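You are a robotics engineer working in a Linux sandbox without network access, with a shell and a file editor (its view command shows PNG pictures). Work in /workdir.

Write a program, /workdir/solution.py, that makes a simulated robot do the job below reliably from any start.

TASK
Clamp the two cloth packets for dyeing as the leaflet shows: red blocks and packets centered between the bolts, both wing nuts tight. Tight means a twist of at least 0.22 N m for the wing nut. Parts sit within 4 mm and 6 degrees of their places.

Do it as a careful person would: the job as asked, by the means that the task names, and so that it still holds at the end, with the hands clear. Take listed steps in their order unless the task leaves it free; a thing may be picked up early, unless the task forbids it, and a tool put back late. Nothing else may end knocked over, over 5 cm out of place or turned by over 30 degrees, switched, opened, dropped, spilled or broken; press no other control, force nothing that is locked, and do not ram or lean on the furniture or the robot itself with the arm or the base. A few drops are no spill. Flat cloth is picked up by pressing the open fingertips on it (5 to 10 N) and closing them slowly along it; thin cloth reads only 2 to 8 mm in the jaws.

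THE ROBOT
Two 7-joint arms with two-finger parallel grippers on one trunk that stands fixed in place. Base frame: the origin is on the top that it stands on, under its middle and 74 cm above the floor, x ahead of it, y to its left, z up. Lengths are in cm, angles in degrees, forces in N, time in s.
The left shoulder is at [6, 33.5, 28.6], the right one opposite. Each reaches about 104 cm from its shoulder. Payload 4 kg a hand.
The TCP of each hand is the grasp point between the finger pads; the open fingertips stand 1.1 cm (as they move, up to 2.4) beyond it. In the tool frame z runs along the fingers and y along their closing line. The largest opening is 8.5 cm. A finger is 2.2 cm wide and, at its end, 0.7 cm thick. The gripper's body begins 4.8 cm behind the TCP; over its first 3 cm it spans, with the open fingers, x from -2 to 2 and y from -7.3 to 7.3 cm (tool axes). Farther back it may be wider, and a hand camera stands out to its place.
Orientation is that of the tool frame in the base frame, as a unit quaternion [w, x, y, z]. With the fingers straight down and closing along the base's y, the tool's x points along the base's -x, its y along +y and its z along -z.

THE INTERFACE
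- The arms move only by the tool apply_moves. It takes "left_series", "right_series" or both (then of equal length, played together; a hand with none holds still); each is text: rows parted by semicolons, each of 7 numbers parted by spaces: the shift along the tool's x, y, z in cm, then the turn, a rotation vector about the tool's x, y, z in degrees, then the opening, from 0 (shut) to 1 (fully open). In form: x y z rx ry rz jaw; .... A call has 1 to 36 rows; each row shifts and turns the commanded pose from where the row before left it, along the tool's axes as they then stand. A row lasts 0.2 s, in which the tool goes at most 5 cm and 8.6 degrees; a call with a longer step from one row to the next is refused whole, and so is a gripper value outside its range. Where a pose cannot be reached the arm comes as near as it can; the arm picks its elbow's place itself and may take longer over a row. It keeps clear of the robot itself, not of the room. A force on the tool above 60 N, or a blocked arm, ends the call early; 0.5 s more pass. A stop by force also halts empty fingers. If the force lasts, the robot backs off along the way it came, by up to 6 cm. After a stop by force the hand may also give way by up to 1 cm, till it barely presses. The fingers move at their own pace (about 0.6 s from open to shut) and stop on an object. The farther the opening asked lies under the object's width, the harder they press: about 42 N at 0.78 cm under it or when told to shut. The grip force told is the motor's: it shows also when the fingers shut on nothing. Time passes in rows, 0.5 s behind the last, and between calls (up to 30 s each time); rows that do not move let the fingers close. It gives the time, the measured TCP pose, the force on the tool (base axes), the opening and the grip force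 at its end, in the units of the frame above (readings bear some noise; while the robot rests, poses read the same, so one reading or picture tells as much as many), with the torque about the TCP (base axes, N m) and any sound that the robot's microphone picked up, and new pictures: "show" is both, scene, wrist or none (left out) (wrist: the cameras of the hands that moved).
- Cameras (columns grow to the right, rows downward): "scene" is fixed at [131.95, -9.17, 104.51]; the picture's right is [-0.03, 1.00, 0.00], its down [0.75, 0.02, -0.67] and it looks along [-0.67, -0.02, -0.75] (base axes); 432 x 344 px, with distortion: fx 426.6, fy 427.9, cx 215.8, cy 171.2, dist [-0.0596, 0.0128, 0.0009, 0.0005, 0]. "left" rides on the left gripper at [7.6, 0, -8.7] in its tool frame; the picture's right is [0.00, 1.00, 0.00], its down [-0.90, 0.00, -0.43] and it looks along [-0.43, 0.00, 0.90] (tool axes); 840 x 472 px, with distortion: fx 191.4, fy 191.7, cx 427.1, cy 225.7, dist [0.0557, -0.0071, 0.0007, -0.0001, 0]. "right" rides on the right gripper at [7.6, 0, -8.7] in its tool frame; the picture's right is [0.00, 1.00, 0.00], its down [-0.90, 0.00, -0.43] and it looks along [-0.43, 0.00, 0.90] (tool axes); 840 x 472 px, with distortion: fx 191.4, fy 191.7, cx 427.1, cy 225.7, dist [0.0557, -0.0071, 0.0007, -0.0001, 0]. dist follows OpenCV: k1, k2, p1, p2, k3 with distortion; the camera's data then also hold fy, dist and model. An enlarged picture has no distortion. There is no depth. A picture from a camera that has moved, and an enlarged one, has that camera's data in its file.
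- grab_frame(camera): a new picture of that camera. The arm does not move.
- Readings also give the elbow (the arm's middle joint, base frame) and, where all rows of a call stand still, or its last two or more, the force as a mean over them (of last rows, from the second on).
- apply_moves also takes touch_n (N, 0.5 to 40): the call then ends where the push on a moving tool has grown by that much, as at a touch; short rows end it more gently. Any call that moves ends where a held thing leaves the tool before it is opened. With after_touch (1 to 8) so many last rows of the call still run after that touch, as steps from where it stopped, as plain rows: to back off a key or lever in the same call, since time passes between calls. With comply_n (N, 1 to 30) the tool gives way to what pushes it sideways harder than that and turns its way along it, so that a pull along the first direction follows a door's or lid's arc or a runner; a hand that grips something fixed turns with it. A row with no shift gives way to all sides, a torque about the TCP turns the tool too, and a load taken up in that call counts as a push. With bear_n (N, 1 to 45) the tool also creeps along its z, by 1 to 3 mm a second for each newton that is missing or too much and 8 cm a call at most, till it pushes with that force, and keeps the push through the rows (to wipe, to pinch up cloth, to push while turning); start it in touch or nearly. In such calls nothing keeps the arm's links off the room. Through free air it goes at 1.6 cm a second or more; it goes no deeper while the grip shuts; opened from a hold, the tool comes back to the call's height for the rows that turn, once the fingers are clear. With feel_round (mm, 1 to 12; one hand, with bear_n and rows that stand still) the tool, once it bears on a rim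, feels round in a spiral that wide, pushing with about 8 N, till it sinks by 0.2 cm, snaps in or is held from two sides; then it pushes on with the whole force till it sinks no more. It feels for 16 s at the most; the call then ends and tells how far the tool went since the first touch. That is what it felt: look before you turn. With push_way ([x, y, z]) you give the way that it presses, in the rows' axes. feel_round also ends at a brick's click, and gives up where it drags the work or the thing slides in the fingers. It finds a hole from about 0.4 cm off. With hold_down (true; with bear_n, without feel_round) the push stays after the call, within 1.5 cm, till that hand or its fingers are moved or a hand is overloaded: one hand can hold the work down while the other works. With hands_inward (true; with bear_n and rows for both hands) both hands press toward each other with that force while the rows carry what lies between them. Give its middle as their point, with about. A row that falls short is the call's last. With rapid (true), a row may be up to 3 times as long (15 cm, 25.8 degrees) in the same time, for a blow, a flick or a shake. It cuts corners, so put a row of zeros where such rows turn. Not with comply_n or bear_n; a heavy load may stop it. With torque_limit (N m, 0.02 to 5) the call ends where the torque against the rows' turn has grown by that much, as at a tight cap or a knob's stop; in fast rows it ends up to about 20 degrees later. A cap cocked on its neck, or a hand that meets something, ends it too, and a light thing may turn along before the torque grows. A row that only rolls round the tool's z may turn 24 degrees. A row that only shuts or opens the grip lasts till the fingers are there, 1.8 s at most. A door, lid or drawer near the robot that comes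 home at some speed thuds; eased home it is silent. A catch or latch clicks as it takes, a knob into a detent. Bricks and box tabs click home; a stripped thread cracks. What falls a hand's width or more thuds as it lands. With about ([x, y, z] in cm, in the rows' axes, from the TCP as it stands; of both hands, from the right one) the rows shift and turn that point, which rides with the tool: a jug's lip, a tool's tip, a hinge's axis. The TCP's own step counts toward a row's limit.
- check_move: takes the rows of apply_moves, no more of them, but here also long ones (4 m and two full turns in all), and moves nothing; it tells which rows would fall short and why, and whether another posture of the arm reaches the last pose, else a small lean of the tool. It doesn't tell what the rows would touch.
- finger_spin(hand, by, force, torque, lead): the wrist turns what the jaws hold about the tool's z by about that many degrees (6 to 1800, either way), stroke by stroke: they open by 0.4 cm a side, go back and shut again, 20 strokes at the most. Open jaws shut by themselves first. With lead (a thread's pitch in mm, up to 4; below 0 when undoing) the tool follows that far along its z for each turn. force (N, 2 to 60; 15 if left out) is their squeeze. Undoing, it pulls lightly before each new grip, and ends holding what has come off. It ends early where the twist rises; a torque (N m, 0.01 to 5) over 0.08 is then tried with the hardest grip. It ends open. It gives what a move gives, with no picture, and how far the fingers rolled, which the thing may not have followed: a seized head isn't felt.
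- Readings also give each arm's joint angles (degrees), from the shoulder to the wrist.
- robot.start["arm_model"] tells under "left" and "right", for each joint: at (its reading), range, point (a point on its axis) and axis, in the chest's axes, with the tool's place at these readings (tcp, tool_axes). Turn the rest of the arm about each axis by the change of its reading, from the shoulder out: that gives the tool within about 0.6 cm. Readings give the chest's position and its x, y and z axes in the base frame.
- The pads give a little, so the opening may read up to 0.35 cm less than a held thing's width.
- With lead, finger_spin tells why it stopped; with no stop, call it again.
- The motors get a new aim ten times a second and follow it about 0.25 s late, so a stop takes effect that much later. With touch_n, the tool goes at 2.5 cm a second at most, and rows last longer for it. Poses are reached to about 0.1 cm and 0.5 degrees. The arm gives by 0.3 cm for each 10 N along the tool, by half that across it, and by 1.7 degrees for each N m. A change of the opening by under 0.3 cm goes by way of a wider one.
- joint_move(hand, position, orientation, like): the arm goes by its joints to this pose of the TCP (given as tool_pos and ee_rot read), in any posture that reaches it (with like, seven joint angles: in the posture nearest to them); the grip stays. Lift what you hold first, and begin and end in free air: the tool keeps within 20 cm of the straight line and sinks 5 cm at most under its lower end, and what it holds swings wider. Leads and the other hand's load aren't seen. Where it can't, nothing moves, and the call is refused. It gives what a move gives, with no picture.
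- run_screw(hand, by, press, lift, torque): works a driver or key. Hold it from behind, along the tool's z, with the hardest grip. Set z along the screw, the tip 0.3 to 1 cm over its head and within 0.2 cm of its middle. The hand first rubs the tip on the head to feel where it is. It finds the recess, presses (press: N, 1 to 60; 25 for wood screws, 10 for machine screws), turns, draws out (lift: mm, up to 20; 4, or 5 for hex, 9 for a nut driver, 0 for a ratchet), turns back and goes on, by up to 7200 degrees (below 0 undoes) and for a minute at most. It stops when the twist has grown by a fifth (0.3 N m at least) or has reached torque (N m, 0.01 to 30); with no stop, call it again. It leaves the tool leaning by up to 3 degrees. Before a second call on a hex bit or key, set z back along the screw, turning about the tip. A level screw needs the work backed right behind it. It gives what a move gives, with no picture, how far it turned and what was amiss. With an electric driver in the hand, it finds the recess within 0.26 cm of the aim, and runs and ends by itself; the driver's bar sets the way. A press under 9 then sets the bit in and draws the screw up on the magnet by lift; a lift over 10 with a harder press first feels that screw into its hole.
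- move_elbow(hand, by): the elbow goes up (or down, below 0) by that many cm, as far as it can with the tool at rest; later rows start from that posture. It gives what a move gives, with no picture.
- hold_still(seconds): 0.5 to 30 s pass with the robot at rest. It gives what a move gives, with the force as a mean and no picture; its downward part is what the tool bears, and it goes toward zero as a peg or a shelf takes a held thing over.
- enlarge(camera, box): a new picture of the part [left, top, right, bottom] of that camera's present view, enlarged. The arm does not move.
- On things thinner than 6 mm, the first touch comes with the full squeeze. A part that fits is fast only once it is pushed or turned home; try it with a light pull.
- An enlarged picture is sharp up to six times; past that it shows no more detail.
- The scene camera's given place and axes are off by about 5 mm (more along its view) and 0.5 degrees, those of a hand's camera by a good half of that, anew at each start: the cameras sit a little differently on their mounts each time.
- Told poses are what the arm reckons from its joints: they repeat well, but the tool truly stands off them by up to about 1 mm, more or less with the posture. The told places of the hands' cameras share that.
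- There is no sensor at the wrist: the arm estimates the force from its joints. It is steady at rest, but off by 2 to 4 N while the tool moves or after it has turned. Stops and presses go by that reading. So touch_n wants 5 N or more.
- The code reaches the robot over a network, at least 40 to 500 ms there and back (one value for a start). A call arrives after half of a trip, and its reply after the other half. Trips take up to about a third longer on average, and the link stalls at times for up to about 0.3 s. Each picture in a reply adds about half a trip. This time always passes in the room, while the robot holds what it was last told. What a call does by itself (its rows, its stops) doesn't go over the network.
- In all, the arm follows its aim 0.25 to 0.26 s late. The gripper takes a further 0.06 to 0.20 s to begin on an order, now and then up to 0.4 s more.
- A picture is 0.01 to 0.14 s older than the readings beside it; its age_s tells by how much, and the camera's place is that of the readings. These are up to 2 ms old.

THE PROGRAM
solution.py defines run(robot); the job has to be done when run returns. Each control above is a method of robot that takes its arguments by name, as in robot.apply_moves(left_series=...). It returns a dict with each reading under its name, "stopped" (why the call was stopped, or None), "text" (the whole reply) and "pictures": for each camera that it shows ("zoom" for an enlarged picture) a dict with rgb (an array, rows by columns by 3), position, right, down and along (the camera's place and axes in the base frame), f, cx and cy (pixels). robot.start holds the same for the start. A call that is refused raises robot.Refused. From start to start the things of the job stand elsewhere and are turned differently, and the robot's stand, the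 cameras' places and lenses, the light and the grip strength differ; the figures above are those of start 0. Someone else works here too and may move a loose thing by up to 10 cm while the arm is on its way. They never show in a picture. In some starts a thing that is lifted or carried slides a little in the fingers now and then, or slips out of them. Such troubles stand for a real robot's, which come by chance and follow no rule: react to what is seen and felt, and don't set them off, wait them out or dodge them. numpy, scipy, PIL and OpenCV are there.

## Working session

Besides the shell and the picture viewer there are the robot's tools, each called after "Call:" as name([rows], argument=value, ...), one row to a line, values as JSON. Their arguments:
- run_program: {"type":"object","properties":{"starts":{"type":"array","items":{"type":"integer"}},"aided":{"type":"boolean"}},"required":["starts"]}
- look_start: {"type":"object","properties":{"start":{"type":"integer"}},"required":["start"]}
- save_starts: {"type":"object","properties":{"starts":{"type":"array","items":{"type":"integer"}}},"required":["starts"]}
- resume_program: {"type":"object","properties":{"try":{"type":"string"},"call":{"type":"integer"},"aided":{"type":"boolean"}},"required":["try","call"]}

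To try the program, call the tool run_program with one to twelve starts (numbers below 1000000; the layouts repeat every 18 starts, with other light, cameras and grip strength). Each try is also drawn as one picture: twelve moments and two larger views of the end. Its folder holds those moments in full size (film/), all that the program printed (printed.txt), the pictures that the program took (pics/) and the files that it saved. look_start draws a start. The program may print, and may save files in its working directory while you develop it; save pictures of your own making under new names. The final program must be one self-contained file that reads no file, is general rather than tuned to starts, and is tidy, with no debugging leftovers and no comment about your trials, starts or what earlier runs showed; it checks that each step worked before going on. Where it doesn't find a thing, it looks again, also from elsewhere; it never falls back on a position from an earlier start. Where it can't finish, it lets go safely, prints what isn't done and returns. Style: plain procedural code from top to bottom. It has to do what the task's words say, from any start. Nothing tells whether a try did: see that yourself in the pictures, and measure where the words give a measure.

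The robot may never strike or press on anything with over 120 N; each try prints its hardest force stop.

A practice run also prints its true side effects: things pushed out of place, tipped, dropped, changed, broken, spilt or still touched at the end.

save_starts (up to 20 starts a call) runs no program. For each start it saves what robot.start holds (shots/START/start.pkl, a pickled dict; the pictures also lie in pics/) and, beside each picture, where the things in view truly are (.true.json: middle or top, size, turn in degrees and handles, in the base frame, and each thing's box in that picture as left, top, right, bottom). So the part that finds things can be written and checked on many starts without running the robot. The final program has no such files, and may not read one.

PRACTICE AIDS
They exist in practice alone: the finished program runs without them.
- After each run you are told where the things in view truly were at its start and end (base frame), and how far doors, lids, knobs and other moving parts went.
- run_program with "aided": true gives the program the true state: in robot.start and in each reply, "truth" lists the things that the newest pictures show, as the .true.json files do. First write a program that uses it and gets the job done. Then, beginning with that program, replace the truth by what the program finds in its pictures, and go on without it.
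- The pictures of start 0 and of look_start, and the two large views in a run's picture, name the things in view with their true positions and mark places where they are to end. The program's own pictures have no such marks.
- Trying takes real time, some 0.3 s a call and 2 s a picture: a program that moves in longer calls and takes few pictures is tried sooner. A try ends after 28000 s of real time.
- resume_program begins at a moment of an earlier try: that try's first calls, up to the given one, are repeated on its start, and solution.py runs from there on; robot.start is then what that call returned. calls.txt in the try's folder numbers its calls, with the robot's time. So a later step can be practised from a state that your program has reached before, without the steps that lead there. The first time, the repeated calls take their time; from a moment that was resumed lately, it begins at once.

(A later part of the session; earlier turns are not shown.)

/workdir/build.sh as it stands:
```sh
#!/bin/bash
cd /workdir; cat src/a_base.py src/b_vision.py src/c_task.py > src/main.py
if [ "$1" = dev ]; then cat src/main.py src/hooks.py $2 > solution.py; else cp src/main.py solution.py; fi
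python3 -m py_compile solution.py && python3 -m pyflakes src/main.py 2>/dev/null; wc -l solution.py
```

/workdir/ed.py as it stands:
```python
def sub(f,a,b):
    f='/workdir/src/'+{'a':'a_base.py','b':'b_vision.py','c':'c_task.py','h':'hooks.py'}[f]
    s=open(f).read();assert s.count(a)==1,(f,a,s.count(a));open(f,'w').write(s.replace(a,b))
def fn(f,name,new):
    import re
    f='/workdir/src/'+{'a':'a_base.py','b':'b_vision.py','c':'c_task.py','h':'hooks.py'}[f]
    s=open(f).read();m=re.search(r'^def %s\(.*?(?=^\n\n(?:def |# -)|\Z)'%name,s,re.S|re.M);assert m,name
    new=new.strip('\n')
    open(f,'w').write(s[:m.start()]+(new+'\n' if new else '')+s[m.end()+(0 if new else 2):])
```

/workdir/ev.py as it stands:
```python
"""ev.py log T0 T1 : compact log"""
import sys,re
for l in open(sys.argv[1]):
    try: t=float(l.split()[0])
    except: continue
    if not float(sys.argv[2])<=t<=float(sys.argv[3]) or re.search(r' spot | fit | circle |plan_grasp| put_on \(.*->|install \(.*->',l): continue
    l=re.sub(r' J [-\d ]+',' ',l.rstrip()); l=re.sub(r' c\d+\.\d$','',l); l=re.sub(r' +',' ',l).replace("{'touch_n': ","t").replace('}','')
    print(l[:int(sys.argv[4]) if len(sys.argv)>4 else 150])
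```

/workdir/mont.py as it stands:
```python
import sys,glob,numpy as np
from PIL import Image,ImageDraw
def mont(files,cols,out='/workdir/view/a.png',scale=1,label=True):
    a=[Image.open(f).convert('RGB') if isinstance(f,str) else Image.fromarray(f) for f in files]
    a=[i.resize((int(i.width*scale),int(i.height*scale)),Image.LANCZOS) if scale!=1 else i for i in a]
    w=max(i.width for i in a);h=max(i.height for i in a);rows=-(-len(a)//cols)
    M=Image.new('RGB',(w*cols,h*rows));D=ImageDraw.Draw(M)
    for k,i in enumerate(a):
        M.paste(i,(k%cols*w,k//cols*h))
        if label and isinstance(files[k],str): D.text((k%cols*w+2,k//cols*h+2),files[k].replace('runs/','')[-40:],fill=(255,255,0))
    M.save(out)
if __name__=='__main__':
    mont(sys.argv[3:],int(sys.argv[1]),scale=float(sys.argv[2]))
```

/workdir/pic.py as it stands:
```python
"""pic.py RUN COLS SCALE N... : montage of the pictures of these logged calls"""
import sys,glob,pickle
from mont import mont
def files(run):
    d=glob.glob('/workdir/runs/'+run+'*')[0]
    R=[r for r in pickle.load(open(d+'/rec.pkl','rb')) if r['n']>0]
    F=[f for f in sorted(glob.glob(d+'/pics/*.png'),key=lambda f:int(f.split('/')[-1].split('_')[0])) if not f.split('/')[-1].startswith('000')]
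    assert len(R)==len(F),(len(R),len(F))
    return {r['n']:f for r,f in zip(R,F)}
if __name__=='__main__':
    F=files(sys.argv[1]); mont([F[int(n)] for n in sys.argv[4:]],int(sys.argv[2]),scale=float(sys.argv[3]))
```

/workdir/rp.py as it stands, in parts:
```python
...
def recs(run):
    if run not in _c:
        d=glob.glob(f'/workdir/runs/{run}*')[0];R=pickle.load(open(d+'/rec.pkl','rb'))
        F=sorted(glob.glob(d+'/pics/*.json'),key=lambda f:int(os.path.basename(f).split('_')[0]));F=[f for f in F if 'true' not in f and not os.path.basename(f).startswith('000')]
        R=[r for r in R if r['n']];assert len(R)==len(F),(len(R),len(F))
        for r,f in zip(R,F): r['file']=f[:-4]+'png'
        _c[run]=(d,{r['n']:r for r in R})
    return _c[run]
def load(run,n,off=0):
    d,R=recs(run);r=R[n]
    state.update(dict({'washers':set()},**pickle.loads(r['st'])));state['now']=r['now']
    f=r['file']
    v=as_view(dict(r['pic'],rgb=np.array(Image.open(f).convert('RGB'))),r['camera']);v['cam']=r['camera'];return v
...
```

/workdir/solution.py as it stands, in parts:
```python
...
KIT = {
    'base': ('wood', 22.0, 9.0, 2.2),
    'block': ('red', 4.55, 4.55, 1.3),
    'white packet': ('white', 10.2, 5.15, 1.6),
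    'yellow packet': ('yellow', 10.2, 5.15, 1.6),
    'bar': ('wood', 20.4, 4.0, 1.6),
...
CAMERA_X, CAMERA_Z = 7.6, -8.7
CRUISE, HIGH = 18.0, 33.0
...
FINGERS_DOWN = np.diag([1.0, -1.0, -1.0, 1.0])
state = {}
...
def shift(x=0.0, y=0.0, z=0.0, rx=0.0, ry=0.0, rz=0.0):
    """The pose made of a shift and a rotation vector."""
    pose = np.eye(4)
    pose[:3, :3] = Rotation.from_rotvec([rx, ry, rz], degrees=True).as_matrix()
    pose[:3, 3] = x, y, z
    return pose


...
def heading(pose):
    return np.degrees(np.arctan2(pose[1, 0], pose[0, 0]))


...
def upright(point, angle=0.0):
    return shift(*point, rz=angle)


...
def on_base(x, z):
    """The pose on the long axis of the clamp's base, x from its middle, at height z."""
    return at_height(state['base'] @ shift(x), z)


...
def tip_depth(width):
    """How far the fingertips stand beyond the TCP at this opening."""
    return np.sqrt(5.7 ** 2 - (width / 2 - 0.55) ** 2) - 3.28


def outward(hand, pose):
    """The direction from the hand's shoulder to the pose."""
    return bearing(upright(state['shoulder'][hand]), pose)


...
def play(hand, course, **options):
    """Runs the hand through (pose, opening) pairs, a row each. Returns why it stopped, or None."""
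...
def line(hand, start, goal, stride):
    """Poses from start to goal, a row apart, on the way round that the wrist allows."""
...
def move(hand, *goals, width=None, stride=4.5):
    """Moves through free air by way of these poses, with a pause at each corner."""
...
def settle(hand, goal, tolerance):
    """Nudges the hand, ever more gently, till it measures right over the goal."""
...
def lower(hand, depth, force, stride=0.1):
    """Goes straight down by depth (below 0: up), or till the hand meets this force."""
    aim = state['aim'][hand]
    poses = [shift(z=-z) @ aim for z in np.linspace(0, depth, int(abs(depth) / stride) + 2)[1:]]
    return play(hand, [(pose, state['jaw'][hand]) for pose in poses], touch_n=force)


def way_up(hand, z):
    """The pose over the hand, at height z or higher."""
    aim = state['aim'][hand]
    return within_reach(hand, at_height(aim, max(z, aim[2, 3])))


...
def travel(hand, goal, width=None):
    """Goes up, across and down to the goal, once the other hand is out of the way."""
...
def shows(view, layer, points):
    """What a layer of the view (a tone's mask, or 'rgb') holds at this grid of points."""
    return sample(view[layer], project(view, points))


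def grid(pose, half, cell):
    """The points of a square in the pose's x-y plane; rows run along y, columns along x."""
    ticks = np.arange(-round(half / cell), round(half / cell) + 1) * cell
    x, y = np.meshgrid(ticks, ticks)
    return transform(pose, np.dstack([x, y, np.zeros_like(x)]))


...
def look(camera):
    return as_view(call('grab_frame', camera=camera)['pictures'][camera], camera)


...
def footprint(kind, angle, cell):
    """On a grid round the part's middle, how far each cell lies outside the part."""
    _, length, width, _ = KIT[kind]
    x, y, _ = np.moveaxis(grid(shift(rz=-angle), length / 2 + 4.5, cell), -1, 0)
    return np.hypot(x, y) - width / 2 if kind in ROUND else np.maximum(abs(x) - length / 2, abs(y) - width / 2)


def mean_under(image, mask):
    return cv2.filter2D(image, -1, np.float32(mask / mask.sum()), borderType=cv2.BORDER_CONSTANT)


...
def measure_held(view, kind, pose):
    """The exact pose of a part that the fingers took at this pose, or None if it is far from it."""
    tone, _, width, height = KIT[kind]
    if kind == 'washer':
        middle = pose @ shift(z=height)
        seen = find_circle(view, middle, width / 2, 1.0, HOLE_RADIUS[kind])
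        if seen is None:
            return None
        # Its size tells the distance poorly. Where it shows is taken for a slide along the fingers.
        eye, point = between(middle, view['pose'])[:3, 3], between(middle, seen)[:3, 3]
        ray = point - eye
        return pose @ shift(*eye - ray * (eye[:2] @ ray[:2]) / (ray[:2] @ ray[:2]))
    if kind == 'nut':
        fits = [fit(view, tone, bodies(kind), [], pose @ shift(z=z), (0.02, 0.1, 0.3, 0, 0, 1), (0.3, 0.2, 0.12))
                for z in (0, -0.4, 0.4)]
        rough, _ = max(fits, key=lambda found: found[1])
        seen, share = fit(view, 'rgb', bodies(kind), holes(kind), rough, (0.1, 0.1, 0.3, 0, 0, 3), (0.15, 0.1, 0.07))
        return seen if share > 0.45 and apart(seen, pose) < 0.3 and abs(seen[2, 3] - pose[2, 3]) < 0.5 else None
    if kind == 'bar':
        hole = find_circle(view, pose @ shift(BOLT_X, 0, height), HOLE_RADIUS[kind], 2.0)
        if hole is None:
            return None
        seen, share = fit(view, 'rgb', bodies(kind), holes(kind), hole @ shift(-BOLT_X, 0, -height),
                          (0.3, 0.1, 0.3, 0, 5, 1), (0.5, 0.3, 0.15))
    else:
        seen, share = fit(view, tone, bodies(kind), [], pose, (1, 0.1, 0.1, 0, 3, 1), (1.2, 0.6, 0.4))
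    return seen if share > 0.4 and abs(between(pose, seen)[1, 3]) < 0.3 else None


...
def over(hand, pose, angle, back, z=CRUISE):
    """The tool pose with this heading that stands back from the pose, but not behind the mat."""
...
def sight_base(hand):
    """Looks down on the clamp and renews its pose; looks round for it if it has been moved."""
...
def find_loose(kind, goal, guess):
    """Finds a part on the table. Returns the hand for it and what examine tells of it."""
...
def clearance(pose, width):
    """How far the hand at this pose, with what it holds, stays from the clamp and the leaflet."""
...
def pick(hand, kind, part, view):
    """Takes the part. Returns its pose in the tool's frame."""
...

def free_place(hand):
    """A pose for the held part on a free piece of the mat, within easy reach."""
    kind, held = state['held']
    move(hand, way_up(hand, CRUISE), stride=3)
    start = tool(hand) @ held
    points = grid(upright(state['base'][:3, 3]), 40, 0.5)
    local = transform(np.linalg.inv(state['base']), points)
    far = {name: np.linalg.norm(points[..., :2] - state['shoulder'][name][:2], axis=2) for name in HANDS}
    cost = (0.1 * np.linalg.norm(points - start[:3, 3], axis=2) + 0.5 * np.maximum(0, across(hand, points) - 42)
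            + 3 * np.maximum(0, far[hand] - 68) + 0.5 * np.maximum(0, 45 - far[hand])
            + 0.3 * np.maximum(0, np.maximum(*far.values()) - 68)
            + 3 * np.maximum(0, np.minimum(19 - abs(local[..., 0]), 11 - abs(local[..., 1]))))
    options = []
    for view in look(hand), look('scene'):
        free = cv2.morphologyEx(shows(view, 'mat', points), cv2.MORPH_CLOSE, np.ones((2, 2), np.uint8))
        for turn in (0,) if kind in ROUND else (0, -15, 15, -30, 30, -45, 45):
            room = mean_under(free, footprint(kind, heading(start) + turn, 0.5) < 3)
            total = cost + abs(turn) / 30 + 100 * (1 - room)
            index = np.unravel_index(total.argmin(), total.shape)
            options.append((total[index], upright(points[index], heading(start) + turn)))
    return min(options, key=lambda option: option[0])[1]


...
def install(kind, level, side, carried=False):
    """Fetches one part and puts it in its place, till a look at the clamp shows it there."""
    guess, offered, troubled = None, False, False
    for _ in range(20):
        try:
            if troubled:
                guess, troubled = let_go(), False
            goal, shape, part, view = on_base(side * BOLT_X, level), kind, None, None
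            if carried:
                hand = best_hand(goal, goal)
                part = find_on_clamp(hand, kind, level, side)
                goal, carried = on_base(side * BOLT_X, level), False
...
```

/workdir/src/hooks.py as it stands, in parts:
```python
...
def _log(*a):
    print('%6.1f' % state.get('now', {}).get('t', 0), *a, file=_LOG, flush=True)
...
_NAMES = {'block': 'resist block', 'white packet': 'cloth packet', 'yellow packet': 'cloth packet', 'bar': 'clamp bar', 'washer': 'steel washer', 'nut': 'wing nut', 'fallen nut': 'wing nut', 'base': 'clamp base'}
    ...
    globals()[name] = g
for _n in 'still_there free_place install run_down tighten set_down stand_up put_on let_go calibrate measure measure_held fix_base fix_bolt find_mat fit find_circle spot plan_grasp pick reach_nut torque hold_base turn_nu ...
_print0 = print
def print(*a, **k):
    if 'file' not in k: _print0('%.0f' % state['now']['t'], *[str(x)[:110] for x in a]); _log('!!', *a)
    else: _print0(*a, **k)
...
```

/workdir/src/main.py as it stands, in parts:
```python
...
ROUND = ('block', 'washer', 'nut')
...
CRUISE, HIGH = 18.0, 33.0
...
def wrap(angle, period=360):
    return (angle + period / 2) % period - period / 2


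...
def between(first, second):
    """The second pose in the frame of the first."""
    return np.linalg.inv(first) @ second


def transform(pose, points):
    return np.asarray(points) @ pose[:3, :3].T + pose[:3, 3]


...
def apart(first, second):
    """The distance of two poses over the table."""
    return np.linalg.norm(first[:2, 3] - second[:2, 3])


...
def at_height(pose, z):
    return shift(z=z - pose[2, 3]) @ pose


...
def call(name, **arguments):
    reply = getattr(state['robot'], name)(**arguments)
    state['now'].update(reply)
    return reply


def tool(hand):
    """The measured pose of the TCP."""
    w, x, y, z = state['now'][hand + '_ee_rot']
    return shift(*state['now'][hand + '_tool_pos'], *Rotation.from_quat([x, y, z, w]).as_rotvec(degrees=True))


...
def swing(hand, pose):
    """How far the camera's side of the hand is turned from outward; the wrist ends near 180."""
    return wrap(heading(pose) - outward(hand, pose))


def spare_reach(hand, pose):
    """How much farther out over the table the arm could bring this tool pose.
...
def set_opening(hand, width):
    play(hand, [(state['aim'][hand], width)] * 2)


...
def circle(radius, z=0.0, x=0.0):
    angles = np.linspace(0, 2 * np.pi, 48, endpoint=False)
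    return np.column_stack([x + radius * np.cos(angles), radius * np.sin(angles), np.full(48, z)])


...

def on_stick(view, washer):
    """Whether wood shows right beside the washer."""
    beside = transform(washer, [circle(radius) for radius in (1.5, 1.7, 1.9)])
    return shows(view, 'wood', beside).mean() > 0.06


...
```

```bash
cd /workdir && cp solution.py dev/solution_043.py && python3 - <<'E'
from ed import *
sub('c','''def free_place(hand):
''','''def bare_mat(view, points):
    """Where on this grid of points the mat shows, with its printed lines."""
    return cv2.morphologyEx(shows(view, 'mat', points), cv2.MORPH_CLOSE, np.ones((2, 2), np.uint8))


def slide_clear(hand, kind, part):
    """Slides a part under the shut fingertips to a place near by with more room. Returns that place."""
    _, length, _, height = KIT[kind]
    travel(hand, over(hand, part, outward(hand, part), CAMERA_X), 0)
    points = grid(upright(part[:3, 3]), length / 2 + 10.5, 0.5)
    outside = np.pad(footprint(kind, heading(part), 0.5), 12, constant_values=9)
    room = mean_under(np.maximum(bare_mat(look(hand), points), outside < 1), outside < 3)
    far = np.linalg.norm(points - part[:3, 3], axis=2)
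    cost = abs(far - 3) / 100 + (abs(far - 4) > 2) - room
    way = shift(*points[np.unravel_index(cost.argmin(), cost.shape)] - part[:3, 3])

    tops = [upright(part[:3, 3] + [0, 0, height + tip_depth(0)], outward(hand, part) + turn) @ FINGERS_DOWN
            for turn in (0, -30, 30, -60, 60, -90, 90)]
    top = max(tops, key=lambda pose: min(1, clearance(pose, 0)))
    travel(hand, shift(z=2) @ top)
    settle(hand, shift(z=2) @ top, 0.2)
    lower(hand, 2.6, 5, stride=0.2)
    aim = state['aim'][hand]
    play(hand, [(pose, 0) for pose in line(hand, aim, way @ aim, 0.3)], bear_n=6)
    move(hand, way_up(hand, CRUISE))
    return way @ part


def free_place(hand):
''')
sub('c','''        free = cv2.morphologyEx(shows(view, 'mat', points), cv2.MORPH_CLOSE, np.ones((2, 2), np.uint8))
''','''        free = bare_mat(view, points)
''')
sub('c',"    guess, offered, troubled = None, False, False\n","    guess, offered, troubled, misses = None, False, False, 0\n")
sub('c','''            if kind == 'bar':
                sight_base(hand)
            held = pick(hand, shape, part, view)
''','''            if misses >= 2 and view is not None:
                misses = 0
                guess = slide_clear(hand, shape, part)
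                continue
            if kind == 'bar':
                sight_base(hand)
            misses += 1
            held = pick(hand, shape, part, view)
            misses = 0
''')
sub('h',"'still_there free_place install","'slide_clear still_there free_place install")
E
cat > dev/x5.py <<'E'
def truth(kind, near):
    T=[t for t in state['now']['truth'] if t['name']==_NAMES[kind]]
    return min(T, key=lambda t: np.linalg.norm(np.array(t['centre'])-near[:3,3]))
_sc=slide_clear
def slide_clear(hand,kind,part):
    a=truth(kind,part); r=_sc(hand,kind,part); look(hand); b=truth(kind,r)
    _print0('slide',kind,'from',a['centre'],'wanted %.1f %.1f'%tuple(r[:2,3]),'got',b['centre'],'tilt',b['tilt'],'yaw',a['yaw'],b['yaw'])
    return r
_inst=install
_seen=set()
def install(kind,level,side,carried=False):
    if level>7 and kind not in _seen and not carried:
        _seen.add(kind)
        hand,shape,part,view=find_loose(kind,on_base(side*8,level),None)
        slide_clear(hand,shape,part)
    return _inst(kind,level,side,carried)
def tighten_both(): pass
E
./build.sh dev dev/x5.py
```

```text
1514 solution.py
```

Call:
run_program(starts=[515], aided=true)

```text
start 515: the program ran to its end; ended at 637 s after 369 calls; force stops 0; side effects: none; picture: runs/044_start515/film.png
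truly, at the start (base frame, cm): resist block middle [58.5, -19.0, 1.8], turned 90.0 degrees; cloth packet middle [41.5, -23.0, 1.9], turned 93.0 degrees; cloth packet middle [50.0, -23.0, 1.9], turned 86.0 degrees; resist block middle [57.7, -28.9, 1.8], turned -40.0 degrees; clamp bar middle [62.2, 1.3, 1.9], turned -63.0 degrees; steel washer middle [58.5, 20.0, 2.0], turned 90.0 degrees; steel washer middle [50.5, 20.0, 2.0], turned 90.0 degrees; wing nut middle [58.5, 28.0, 2.2], turned 110.0 degrees; wing nut middle [50.5, 28.0, 2.2], turned 130.0 degrees; clamp base middle [46.5, 0.0, 6.4], turned 90.0 degrees; project board middle [50.5, 0.0, 1.0], turned 90.0 degrees; clamp leaflet middle [17.4, -5.1, 13.3], turned 94.0 degrees
truly, at the end (base frame, cm): resist block middle [46.7, 0.0, 8.4], turned 165.0 degrees; cloth packet middle [46.6, 0.0, 5.4], turned 90.0 degrees; cloth packet middle [46.6, 0.1, 7.0], turned 90.0 degrees; clamp bar middle [46.5, -0.1, 9.9], turned -89.0 degrees; steel washer middle [46.5, 7.9, 10.8], turned 60.0 degrees; steel washer middle [47.3, 20.1, 1.2], turned 84.0 degrees; wing nut middle [58.5, 28.0, 2.2], turned 110.0 degrees; wing nut middle [50.5, 28.0, 2.2], turned 130.0 degrees; yellow t-shirt middle [32.7, 57.1, 3.2], its own corners (two of the hem, then the upper outer ends) [[40.6, 57.5, 0.1], [33.4, 56.7, 0.1], [27.8, 66.9, 0.1], [38.2, 49.4, 0.1]], the middle of its top edge [24.3, 59.3, 0.5], 20% lying open
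slide block from [58.5, -19.0, 1.8] wanted 58.5 -22.0 got [58.5, -18.9, 1.8] tilt 0 yaw 90.0 90.0
slide bar from [62.2, 1.3, 1.9] wanted 59.7 2.8 got [62.2, 1.3, 1.9] tilt 0 yaw -63.0 -63.0
slide washer from [50.5, 20.0, 2.0] wanted 47.5 20.0 got [48.0, 20.1, 1.8] tilt 29 yaw 90.0 90.0
335 Trying again: the washer is no longer where it was
344 Trying again: the washer is no longer where it was
slide washer from [48.0, 20.1, 1.8] wanted 45.1 20.0 got [47.2, 20.1, 1.2] tilt 0 yaw 90.0 85.0
373 Trying again: the fingers did not close well on the washer
388 Trying again: the fingers did not close well on the washer
slide washer from [47.2, 20.0, 1.2] wanted 44.3 20.0 got [47.3, 20.1, 1.2] tilt 0 yaw 84.0 84.0
420 Trying again: the fingers did not close well on the washer
436 Trying again: the fingers did not close well on the washer
slide washer from [47.3, 20.0, 1.2] wanted 44.3 19.9 got [47.3, 20.0, 1.2] tilt 0 yaw 85.0 85.0
468 Trying again: the fingers did not close well on the washer
483 Trying again: the fingers did not close well on the washer
slide washer from [47.3, 20.2, 1.2] wanted 44.3 20.1 got [47.3, 20.2, 1.2] tilt 0 yaw 84.0 84.0
515 Trying again: the fingers did not close well on the washer
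532 Trying again: the fingers did not close well on the washer
slide washer from [47.3, 20.1, 1.2] wanted 44.3 20.1 got [47.3, 20.2, 1.2] tilt 0 yaw 84.0 84.0
564 Trying again: the fingers did not close well on the washer
580 Trying again: the fingers did not close well on the washer
slide washer from [47.3, 20.2, 1.2] wanted 44.3 20.1 got [47.3, 20.2, 1.2] tilt 0 yaw 83.0 83.0
613 Trying again: the fingers did not close well on the washer
629 Trying again: the fingers did not close well on the washer
629 Gave up: the washer could not be put in its place. Not done: washer, nut, nut, tightening the nuts.
```

```bash
cd /workdir; python3 ev.py runs/044_start515/log.txt 360 392 230; python3 ev.py runs/044_start515/log.txt 410 440 230 | grep -A3 "t5\|l 2 \|r 2 "; grep -l "flat" dev/* | head; grep -h "grip_\|gripper_force" /dev/null; for d in runs/0[123]*; do [ -f $d/log.txt ] && grep -H -c "pick (.* washer \[[0-9.-]* [0-9.-]* 1.10" $d/log.txt | grep -v ":0"; done
```

```text
 360.4 #188 l 11 {'bear_n': 6 D[45.36 19.98 3.65|h-17.7 t0.6] w 0.0 F [3.3, 0.7, 6.8] Tz -0.02 
 360.4 truth washer(47.3 20.1 1.2 y85.0 t1)
 362.0 #189 l 4 D[45.00 20.05 17.65|h-17.7 t0.1] w 0.0 F [-0.3, 1.4, 0.5] Tz -0.2 
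 362.0 truth washer(47.2 20.1 1.2 y85.0 t0)
 362.0 slide_clear (left washer [48.07 20.04 1.90|h0.0 t0.0]) -> [45.07 20.04 1.90|h0.0 t0.0] 
 364.4 #191 l 6 D[37.96 22.53 17.99|h-19.0 t0.3] w 0.0 F [-1.5, -0.4, -1.0] Tz -0.08 
 364.4 measure (view192 washer [47.27 20.04 1.90|h0.0 t0.0]) -> [47.23 20.04 1.90|h0.0 t0.0] TRUE [47.2, 20.1, 1.2] y85.0 t0 z1.1
 367.2 #193 l 7 D[47.30 19.99 7.14|h-0.3 t0.3] w 4.0 F [-1.3, -1.2, -0.8] Tz 0.02 
 367.2 measure (view194 washer [47.23 20.04 1.90|h0.0 t0.0]) -> [47.75 20.11 1.90|h0.0 t0.0] TRUE [47.2, 20.1, 1.2] y85.0 t0 z1.1
 367.2 still_there (left washer [47.23 20.04 1.90|h0.0 t0.0]) -> True 
 368.7 #195 l 1 D[47.26 20.07 7.19|h0.2 t0.3] w 4.0 F [0.1, -1.8, -0.9] Tz -0.09 
 371.3 #196 l 9 t8 D[47.26 20.01 3.67|h0.2 t0.2] w 4.0 F [-1.2, 2.6, 1.0] Tz 0.11 
 372.9 #197 l 2 D[47.25 20.06 3.67|h0.2 t0.2] w 0.0 F [-1.3, 2.1, 1.2] Tz 0.05 
 372.9 truth washer(47.3 20.0 1.2 y84.0 t0)
 372.9 !! Trying again: the fingers did not close well on the washer
 372.9 == let_go ()
 375.0 #198 l 2 D[47.25 20.04 3.70|h0.2 t0.1] w 1.48 F [0.0, 3.1, 3.0] Tz 0.04 
 375.0 truth washer(47.3 20.0 1.2 y85.0 t0)
 376.6 #199 l 4 D[47.21 20.10 17.97|h0.1 t0.1] w 1.48 F [-0.3, 2.1, 0.5] Tz -0.02 
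 376.6 truth washer(47.2 20.0 1.2 y84.0 t0)
 376.6 let_go () -> None 
 379.8 #201 l 5 D[40.06 22.37 17.93|h-18.1 t0.3] w 1.48 F [-1.5, 0.8, -0.3] Tz 0.05 
 379.8 measure (view202 washer [47.26 19.99 1.90|h0.0 t0.0]) -> [47.29 19.97 1.90|h0.0 t0.0] TRUE [47.2, 20.0, 1.2] y84.0 t0 z1.1
 382.8 #203 l 7 D[47.24 19.92 7.08|h-0.2 t0.3] w 4.0 F [-0.6, 1.1, 1.2] Tz 0.04 
 382.8 measure (view204 washer [47.29 19.97 1.90|h0.0 t0.0]) -> [47.74 20.03 1.90|h0.0 t0.0] TRUE [47.2, 20.0, 1.2] y84.0 t0 z1.1
 382.8 still_there (left washer [47.29 19.97 1.90|h0.0 t0.0]) -> True 
 386.1 #205 l 9 t8 D[47.27 19.92 3.65|h-0.2 t0.3] w 4.0 F [0.7, 0.2, -0.7] Tz 0.03 
 387.7 #206 l 2 D[47.27 19.91 3.67|h-0.2 t0.3] w 0.0 F [1.2, 0.5, -0.1] Tz -0.01 
 387.7 !! Trying again: the fingers did not close well on the washer
 387.7 == let_go ()
 389.1 #207 l 2 D[47.28 19.91 3.70|h-0.2 t0.3] w 1.48 F [1.3, 0.8, 1.1] Tz -0.03 
 390.6 #208 l 4 D[47.27 19.95 17.97|h-0.2 t0.2] w 1.48 F [0.5, 0.4, -1.7] Tz 0.07 
 390.6 let_go () -> None 
 419.7 #227 l 2 D[47.36 20.05 3.70|h-0.0 t0.3] w 0.0 F [0.6, -1.0, -0.5] Tz -0.04 
 419.7 !! Trying again: the fingers did not close well on the washer
 419.7 == let_go ()
 421.2 #228 l 2 D[47.37 20.04 3.73|h-0.0 t0.3] w 1.48 F [0.7, -1.0, 0.2] Tz -0.14 
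 422.8 #229 l 4 D[47.28 20.06 17.90|h-0.0 t0.4] w 1.48 F [-0.7, -0.6, -0.9] Tz -0.06 
 422.8 let_go () -> None 
 426.1 #231 l 5 D[39.96 22.35 17.90|h-18.1 t0.1] w 1.48 F [1.6, -1.0, -1.4] Tz -0.04 
--
 435.5 #237 l 2 D[47.27 19.98 3.66|h0.3 t0.2] w 0.0 F [-0.5, -0.6, 0.2] Tz 0.13 
 435.5 !! Trying again: the fingers did not close well on the washer
 435.5 == let_go ()
 437.6 #238 l 2 D[47.27 19.99 3.71|h0.3 t0.2] w 1.48 F [-1.3, 0.3, 3.0] Tz 0.14 
 439.2 #239 l 4 D[47.22 19.98 17.98|h0.3 t0.2] w 1.48 F [-0.4, -1.4, 0.9] Tz -0.02 
 439.2 let_go () -> None 
dev/a_base_before_slip.py
dev/c_task_before_slip.py
dev/solution_043.py
runs/021_start1/log.txt:1
runs/025_start372/log.txt:1
```

```bash
cd /workdir && python3 - <<'E'
import glob,re
n=0
for d in sorted(glob.glob('/workdir/runs/0*')):
    try: L=open(d+'/log.txt').read().split('\n')
    except: continue
    n+=1
    pk=None
    for i,l in enumerate(L):
        m=re.match(r' *(\S+) pick \((\w+) ([a-z ]+) \[(\S+) (\S+)',l)
        if m: pk=m
        if 'held thing left' in l and '#' in l and pk and 'fallen' not in pk[3]:
            m=re.match(r' *(\S+) +#(\d+) \w (\d+) .*?D\[(\S+) (\S+) (\S+)\|.*row (\d+)',l)
            if m: print(d[-12:],pk[3],'from',pk[4],pk[5],'dt %.1f'%(float(m[1])-float(pk[1])),'row',m[7],'of',m[3],'at',m[4],m[5],m[6])
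print(n)
E
python3 pic.py 044_start515 2 0.8 192 194 >/dev/null; grep -n "measure (view[0-9]* washer" runs/044_start515/log.txt | head -3 | cut -c1-120
```

```text
/016_start11 block from 58.33 -18.95 dt 3.6 row 15 of 15 at 41.36 0.08 18.02
s/017_start0 block from 32.85 -29.41 dt 46.6 row 3 of 3 at 55.36 -4.15 7.25
s/021_start1 washer from 49.49 -11.59 dt 12.9 row 29 of 29 at 40.93 -2.59 12.73
025_start370 bar from 71.19 -6.52 dt 2.4 row 9 of 14 at 61.93 -5.06 14.24
025_start371 nut from 58.49 28.04 dt 1.1 row 2 of 32 at 58.42 27.22 7.51
025_start372 washer from 49.17 -10.95 dt 10.8 row 25 of 29 at 40.86 -2.47 13.13
041_start416 nut from 55.48 23.06 dt 12.0 row 7 of 9 at 62.53 -2.50 18.29
91
317: 271.8 measure (view136 washer [50.46 19.99 1.90|h0.0 t0.0]) -> [50.47 20.01 1.90|h0.0 t0.0] TRUE [50.5, 20.0, 2.0] 
332: 295.9 measure (view147 washer [58.56 19.99 1.90|h0.0 t0.0]) -> [58.55 19.96 1.90|h0.0 t0.0] TRUE [58.5, 20.0, 2.0] 
336: 298.4 measure (view149 washer [58.55 19.96 1.90|h0.0 t0.0]) -> [58.56 20.00 1.90|h0.0 t0.0] TRUE [58.5, 20.0, 2.0] 
```

View /workdir/view/a.png

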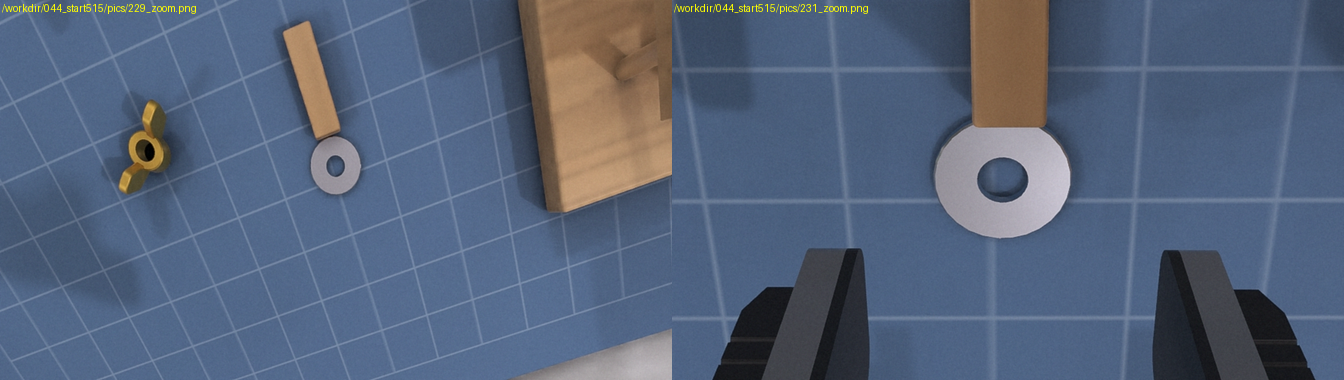

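```bash
cd /workdir && ./build.sh >/dev/null && cat > t13.py <<'E'
import re,glob
from rp import *
out=[]
for d in sorted(glob.glob('/workdir/runs/02[1-9]_*')+glob.glob('/workdir/runs/03[0-5]_*')+glob.glob('/workdir/runs/04[14]_*')):
    run=d.split('/')[-1]
    try: L=open(d+'/log.txt').read(); recs(run)
    except Exception as e: continue
    for m in re.finditer(r'spot \(view(\d+) washer .*? 4\) -> \(\[(\S+) (\S+) 1.10.*\n(?:.*circle.*\n)? *\S+ measure \(view\1 washer \[(\S+) (\S+) (\S+)\|.*?-> (\S+)',L):
        try: v=load(run,int(m[1]))
        except Exception as e: continue
        w=upright([float(m[4]),float(m[5]),1.1])
        disc=transform(w,[circle(r) for r in (0.15,0.3,0.45,0.6)])
        out.append((float(m[6]),round(float(shows(v,'wood',disc).mean()),2),round(float(shows(v,'mat',disc).mean()),2),run[-12:],m[1],m[7][:4]))
print(len(out))
S=sorted(o for o in out if o[0]>1.5); print(S[:22]); print('median',S[len(S)//2]); print('most mat',sorted(S,key=lambda o:-o[2])[:16]); print([o for o in out if o[0]<1.5])
E
python3 t13.py
```

```text
128
[(1.9, 0.0, 0.14, '044_start515', '171', '[48.'), (1.9, 0.0, 0.17, '044_start515', '177', '[48.'), (1.9, 0.0, 0.18, '044_start515', '183', '[48.'), (1.9, 0.0, 0.5, '044_start515', '211', '[47.'), (1.9, 0.0, 0.51, '044_start515', '306', '[47.'), (1.9, 0.0, 0.52, '044_start515', '360', '[47.'), (1.9, 0.0, 0.54, '044_start515', '242', '[47.'), (1.9, 0.0, 0.54, '044_start515', '264', '[47.'), (1.9, 0.0, 0.55, '044_start515', '202', '[47.'), (1.9, 0.0, 0.55, '044_start515', '296', '[47.'), (1.9, 0.0, 0.55, '044_start515', '339', '[47.'), (1.9, 0.0, 0.57, '044_start515', '274', '[47.'), (1.9, 0.0, 0.57, '044_start515', '328', '[47.'), (1.9, 0.0, 0.58, '044_start515', '232', '[47.'), (1.9, 0.46, 0.0, '026_start386', '185', '[55.'),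 (1.9, 0.52, 0.0, '021_start3', '131', '[58.'), (1.9, 0.52, 0.0, '025_start370', '127', '[55.'), (1.9, 0.53, 0.0, '021_start2', '109', '[55.'), (1.9, 0.53, 0.0, '025_start365', '149', '[42.'), (1.9, 0.53, 0.0, '025_start365', '166', '[48.'), (1.9, 0.53, 0.0, '026_start394', '133', '[42.'), (1.9, 0.53, 0.0, '041_start412', '133', '[42.')]
median (1.9, 0.58, 0.0, '041_start421', '112', '[55.')
most mat [(1.9, 0.0, 0.58, '044_start515', '232', '[47.'), (1.9, 0.0, 0.57, '044_start515', '274', '[47.'), (1.9, 0.0, 0.57, '044_start515', '328', '[47.'), (1.9, 0.0, 0.55, '044_start515', '202', '[47.'), (1.9, 0.0, 0.55, '044_start515', '296', '[47.'), (1.9, 0.0, 0.55, '044_start515', '339', '[47.'), (1.9, 0.0, 0.54, '044_start515', '242', '[47.'), (1.9, 0.0, 0.54, '044_start515', '264', '[47.'), (1.9, 0.0, 0.52, '044_start515', '360', '[47.'), (1.9, 0.0, 0.51, '044_start515', '306', '[47.'), (1.9, 0.0, 0.5, '044_start515', '211', '[47.'), (1.9, 0.0, 0.18, '044_start515', '183', '[48.'), (1.9, 0.0, 0.17, '044_start515', '177', '[48.'), (1.9, 0.0, 0.14, '044_start515', '171', '[48.'), (1.9, 0.46, 0.0, '026_start386', '185', '[55.'), (1.9, 0.52, 0.0, '021_start3', '131', '[58.')]
[(1.1, 0.0, 0.57, '021_start1', '169', '[49.'), (1.1, 0.0, 0.54, '025_start372', '162', '[49.')]
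```

```bash
cd /workdir && python3 - <<'E'
from ed import *
fn('c','on_stick','''def on_stick(view, washer):
    """Whether wood shows through the washer's hole."""
    return shows(view, 'wood', transform(washer, [circle(radius) for radius in (0.15, 0.3, 0.45, 0.6)])).mean() > 0.2
''')
fn('c','slide_clear','''def push_clear(hand, kind, part):
    """Pushes a part that the fingers cannot get round to a place with more room. Returns that place."""
    _, length, width, _ = KIT[kind]
    ajar = 0.4 * width
    travel(hand, over(hand, part, outward(hand, part), 5, HIGH - 4), ajar)
    view = look(hand)
    x, y, _ = np.moveaxis(grid(np.eye(4), 26, 0.5), -1, 0)
    options = []
    for turn in range(0, 360, 15 if kind in ROUND else 90):
        frame = part @ shift(rz=turn)
        deep, broad = np.maximum((width, length) if turn % 180 else (length, width), 4) / 2
        taken = (1 - bare_mat(view, grid(frame, 26, 0.5))) * ((abs(x) > deep + 0.8) | (abs(y) > broad + 0.8))
        for far, flip in itertools.product((3, 6, 9, 12, 15), (0, 180)):
            behind, place = np.hypot(x + deep + 1.8, y) < 2, np.hypot(x - far, y) < width / 2 + 2.5
            lane = (x > 0) & (x < deep + far) & (abs(y) < broad)
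            poses = [frame @ shift(along - deep - 1.1, 0, 0.35 + tip_depth(ajar), rz=flip) @ FINGERS_DOWN
                     for along in np.linspace(-0.7, far, 5)]
            tight = max(max(0, 0.3 - clearance(pose, ajar), -spare_reach(hand, pose)) for pose in poses)
            cost = 10 * sum(taken[area].mean() for area in (behind, lane, place)) + 3 * tight
            options.append((cost + far / 30 + abs(swing(hand, poses[0])) / 300, poses, frame @ shift(far, rz=-turn)))
    _, poses, goal = min(options, key=lambda option: option[0])
    travel(hand, shift(z=3) @ poses[0])
    if lower(hand, 3, 8, stride=0.4) and tool(hand)[2, 3] > poses[0][2, 3] + 0.45:
        raise RuntimeError('the fingers met something behind the %s' % kind)
    play(hand, [(pose, ajar) for pose in line(hand, state['aim'][hand], poses[-1], 0.5)], touch_n=15)
    back = shift(*0.5 * (poses[0] - poses[1])[:3, 3] / apart(poses[0], poses[1])) @ state['aim'][hand]
    move(hand, back, at_height(back, 8), stride=2)
    return goal
''')
sub('c','''            if misses >= 2 and view is not None:
                misses = 0
                guess = slide_clear(hand, shape, part)
''','''            if misses >= 2 and view is not None and kind != 'washer':
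                misses = 0
                guess = push_clear(hand, shape, part)
''')
sub('h',"'slide_clear still_there","'push_clear still_there")
E
cat > dev/x6.py <<'E'
import random as _r
def truth(kind, near):
    T=[t for t in state['now']['truth'] if t['name']==_NAMES[kind]]
    return min(T, key=lambda t: np.linalg.norm(np.array(t['centre'])-near[:3,3])) if T else None
def rel(t):
    if t is None: return 'unseen'
    p=transform(np.linalg.inv(at_height(state['base'],0)),t['centre'])
    return '(%.1f %.1f z%.1f y%.0f t%s)'%(*p,wrap(t['yaw']-heading(state['base']),180),t['tilt'])
_pc=push_clear
def push_clear(hand,kind,part):
    a=truth(kind,part); r=_pc(hand,kind,part); look(hand)
    _print0(' push',kind,rel(a),'->',rel(truth(kind,r)),'by %.0f'%apart(r,part))
    return r
_carry=carry
_done=set()
_inst=install
_cur=[None]
def install(kind,level,side,carried=False):
    _cur[0]=(kind,level,side); return _inst(kind,level,side,carried)
_play=play
def carry(hand,goal,side):
    global play
    if _cur[0] in _done: return _carry(hand,goal,side)
    _done.add(_cur[0]); kind=state['held'][0]
    def cut(h,course,**o):
        global play
        play=_play
        P=[p for p,_ in course]
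        near=[i for i,p in enumerate(P) if (np.abs(between(state['base'],p)[:2,3])<[18,11.5]).all()]
        i=_r.choice(near)
        _play(h,course[:i+1]); at=tool(h)@state['held'][1]
        set_opening(h,8.5 if KIT[kind][1]>3 else 5); state['held']=None; call('hold_still',seconds=1); look(h)
        p=between(at_height(state['base'],0),at)[:3,3]
        _print0('DROP %s from (%.1f %.1f %.1f) to'%(kind,*p),rel(truth(kind,at)))
        raise RuntimeError('dropped')
    play=cut
    return _carry(hand,goal,side)
_pr=print
_last=[None]
def print(*a,**k):
    if 'file' in k: return _pr(*a,**k)
    _log('!!',*a)
    s=' '.join(str(x) for x in a).replace('Trying again: the ','  ')[:60]
    if 'dropped' not in s and s!=_last[0]: _print0(s)
    _last[0]=s
def tighten_both(): pass
def run_down(side): pass
E
./build.sh dev dev/x6.py; awk 'length>120' src/main.py
```

```text
1550 solution.py
```

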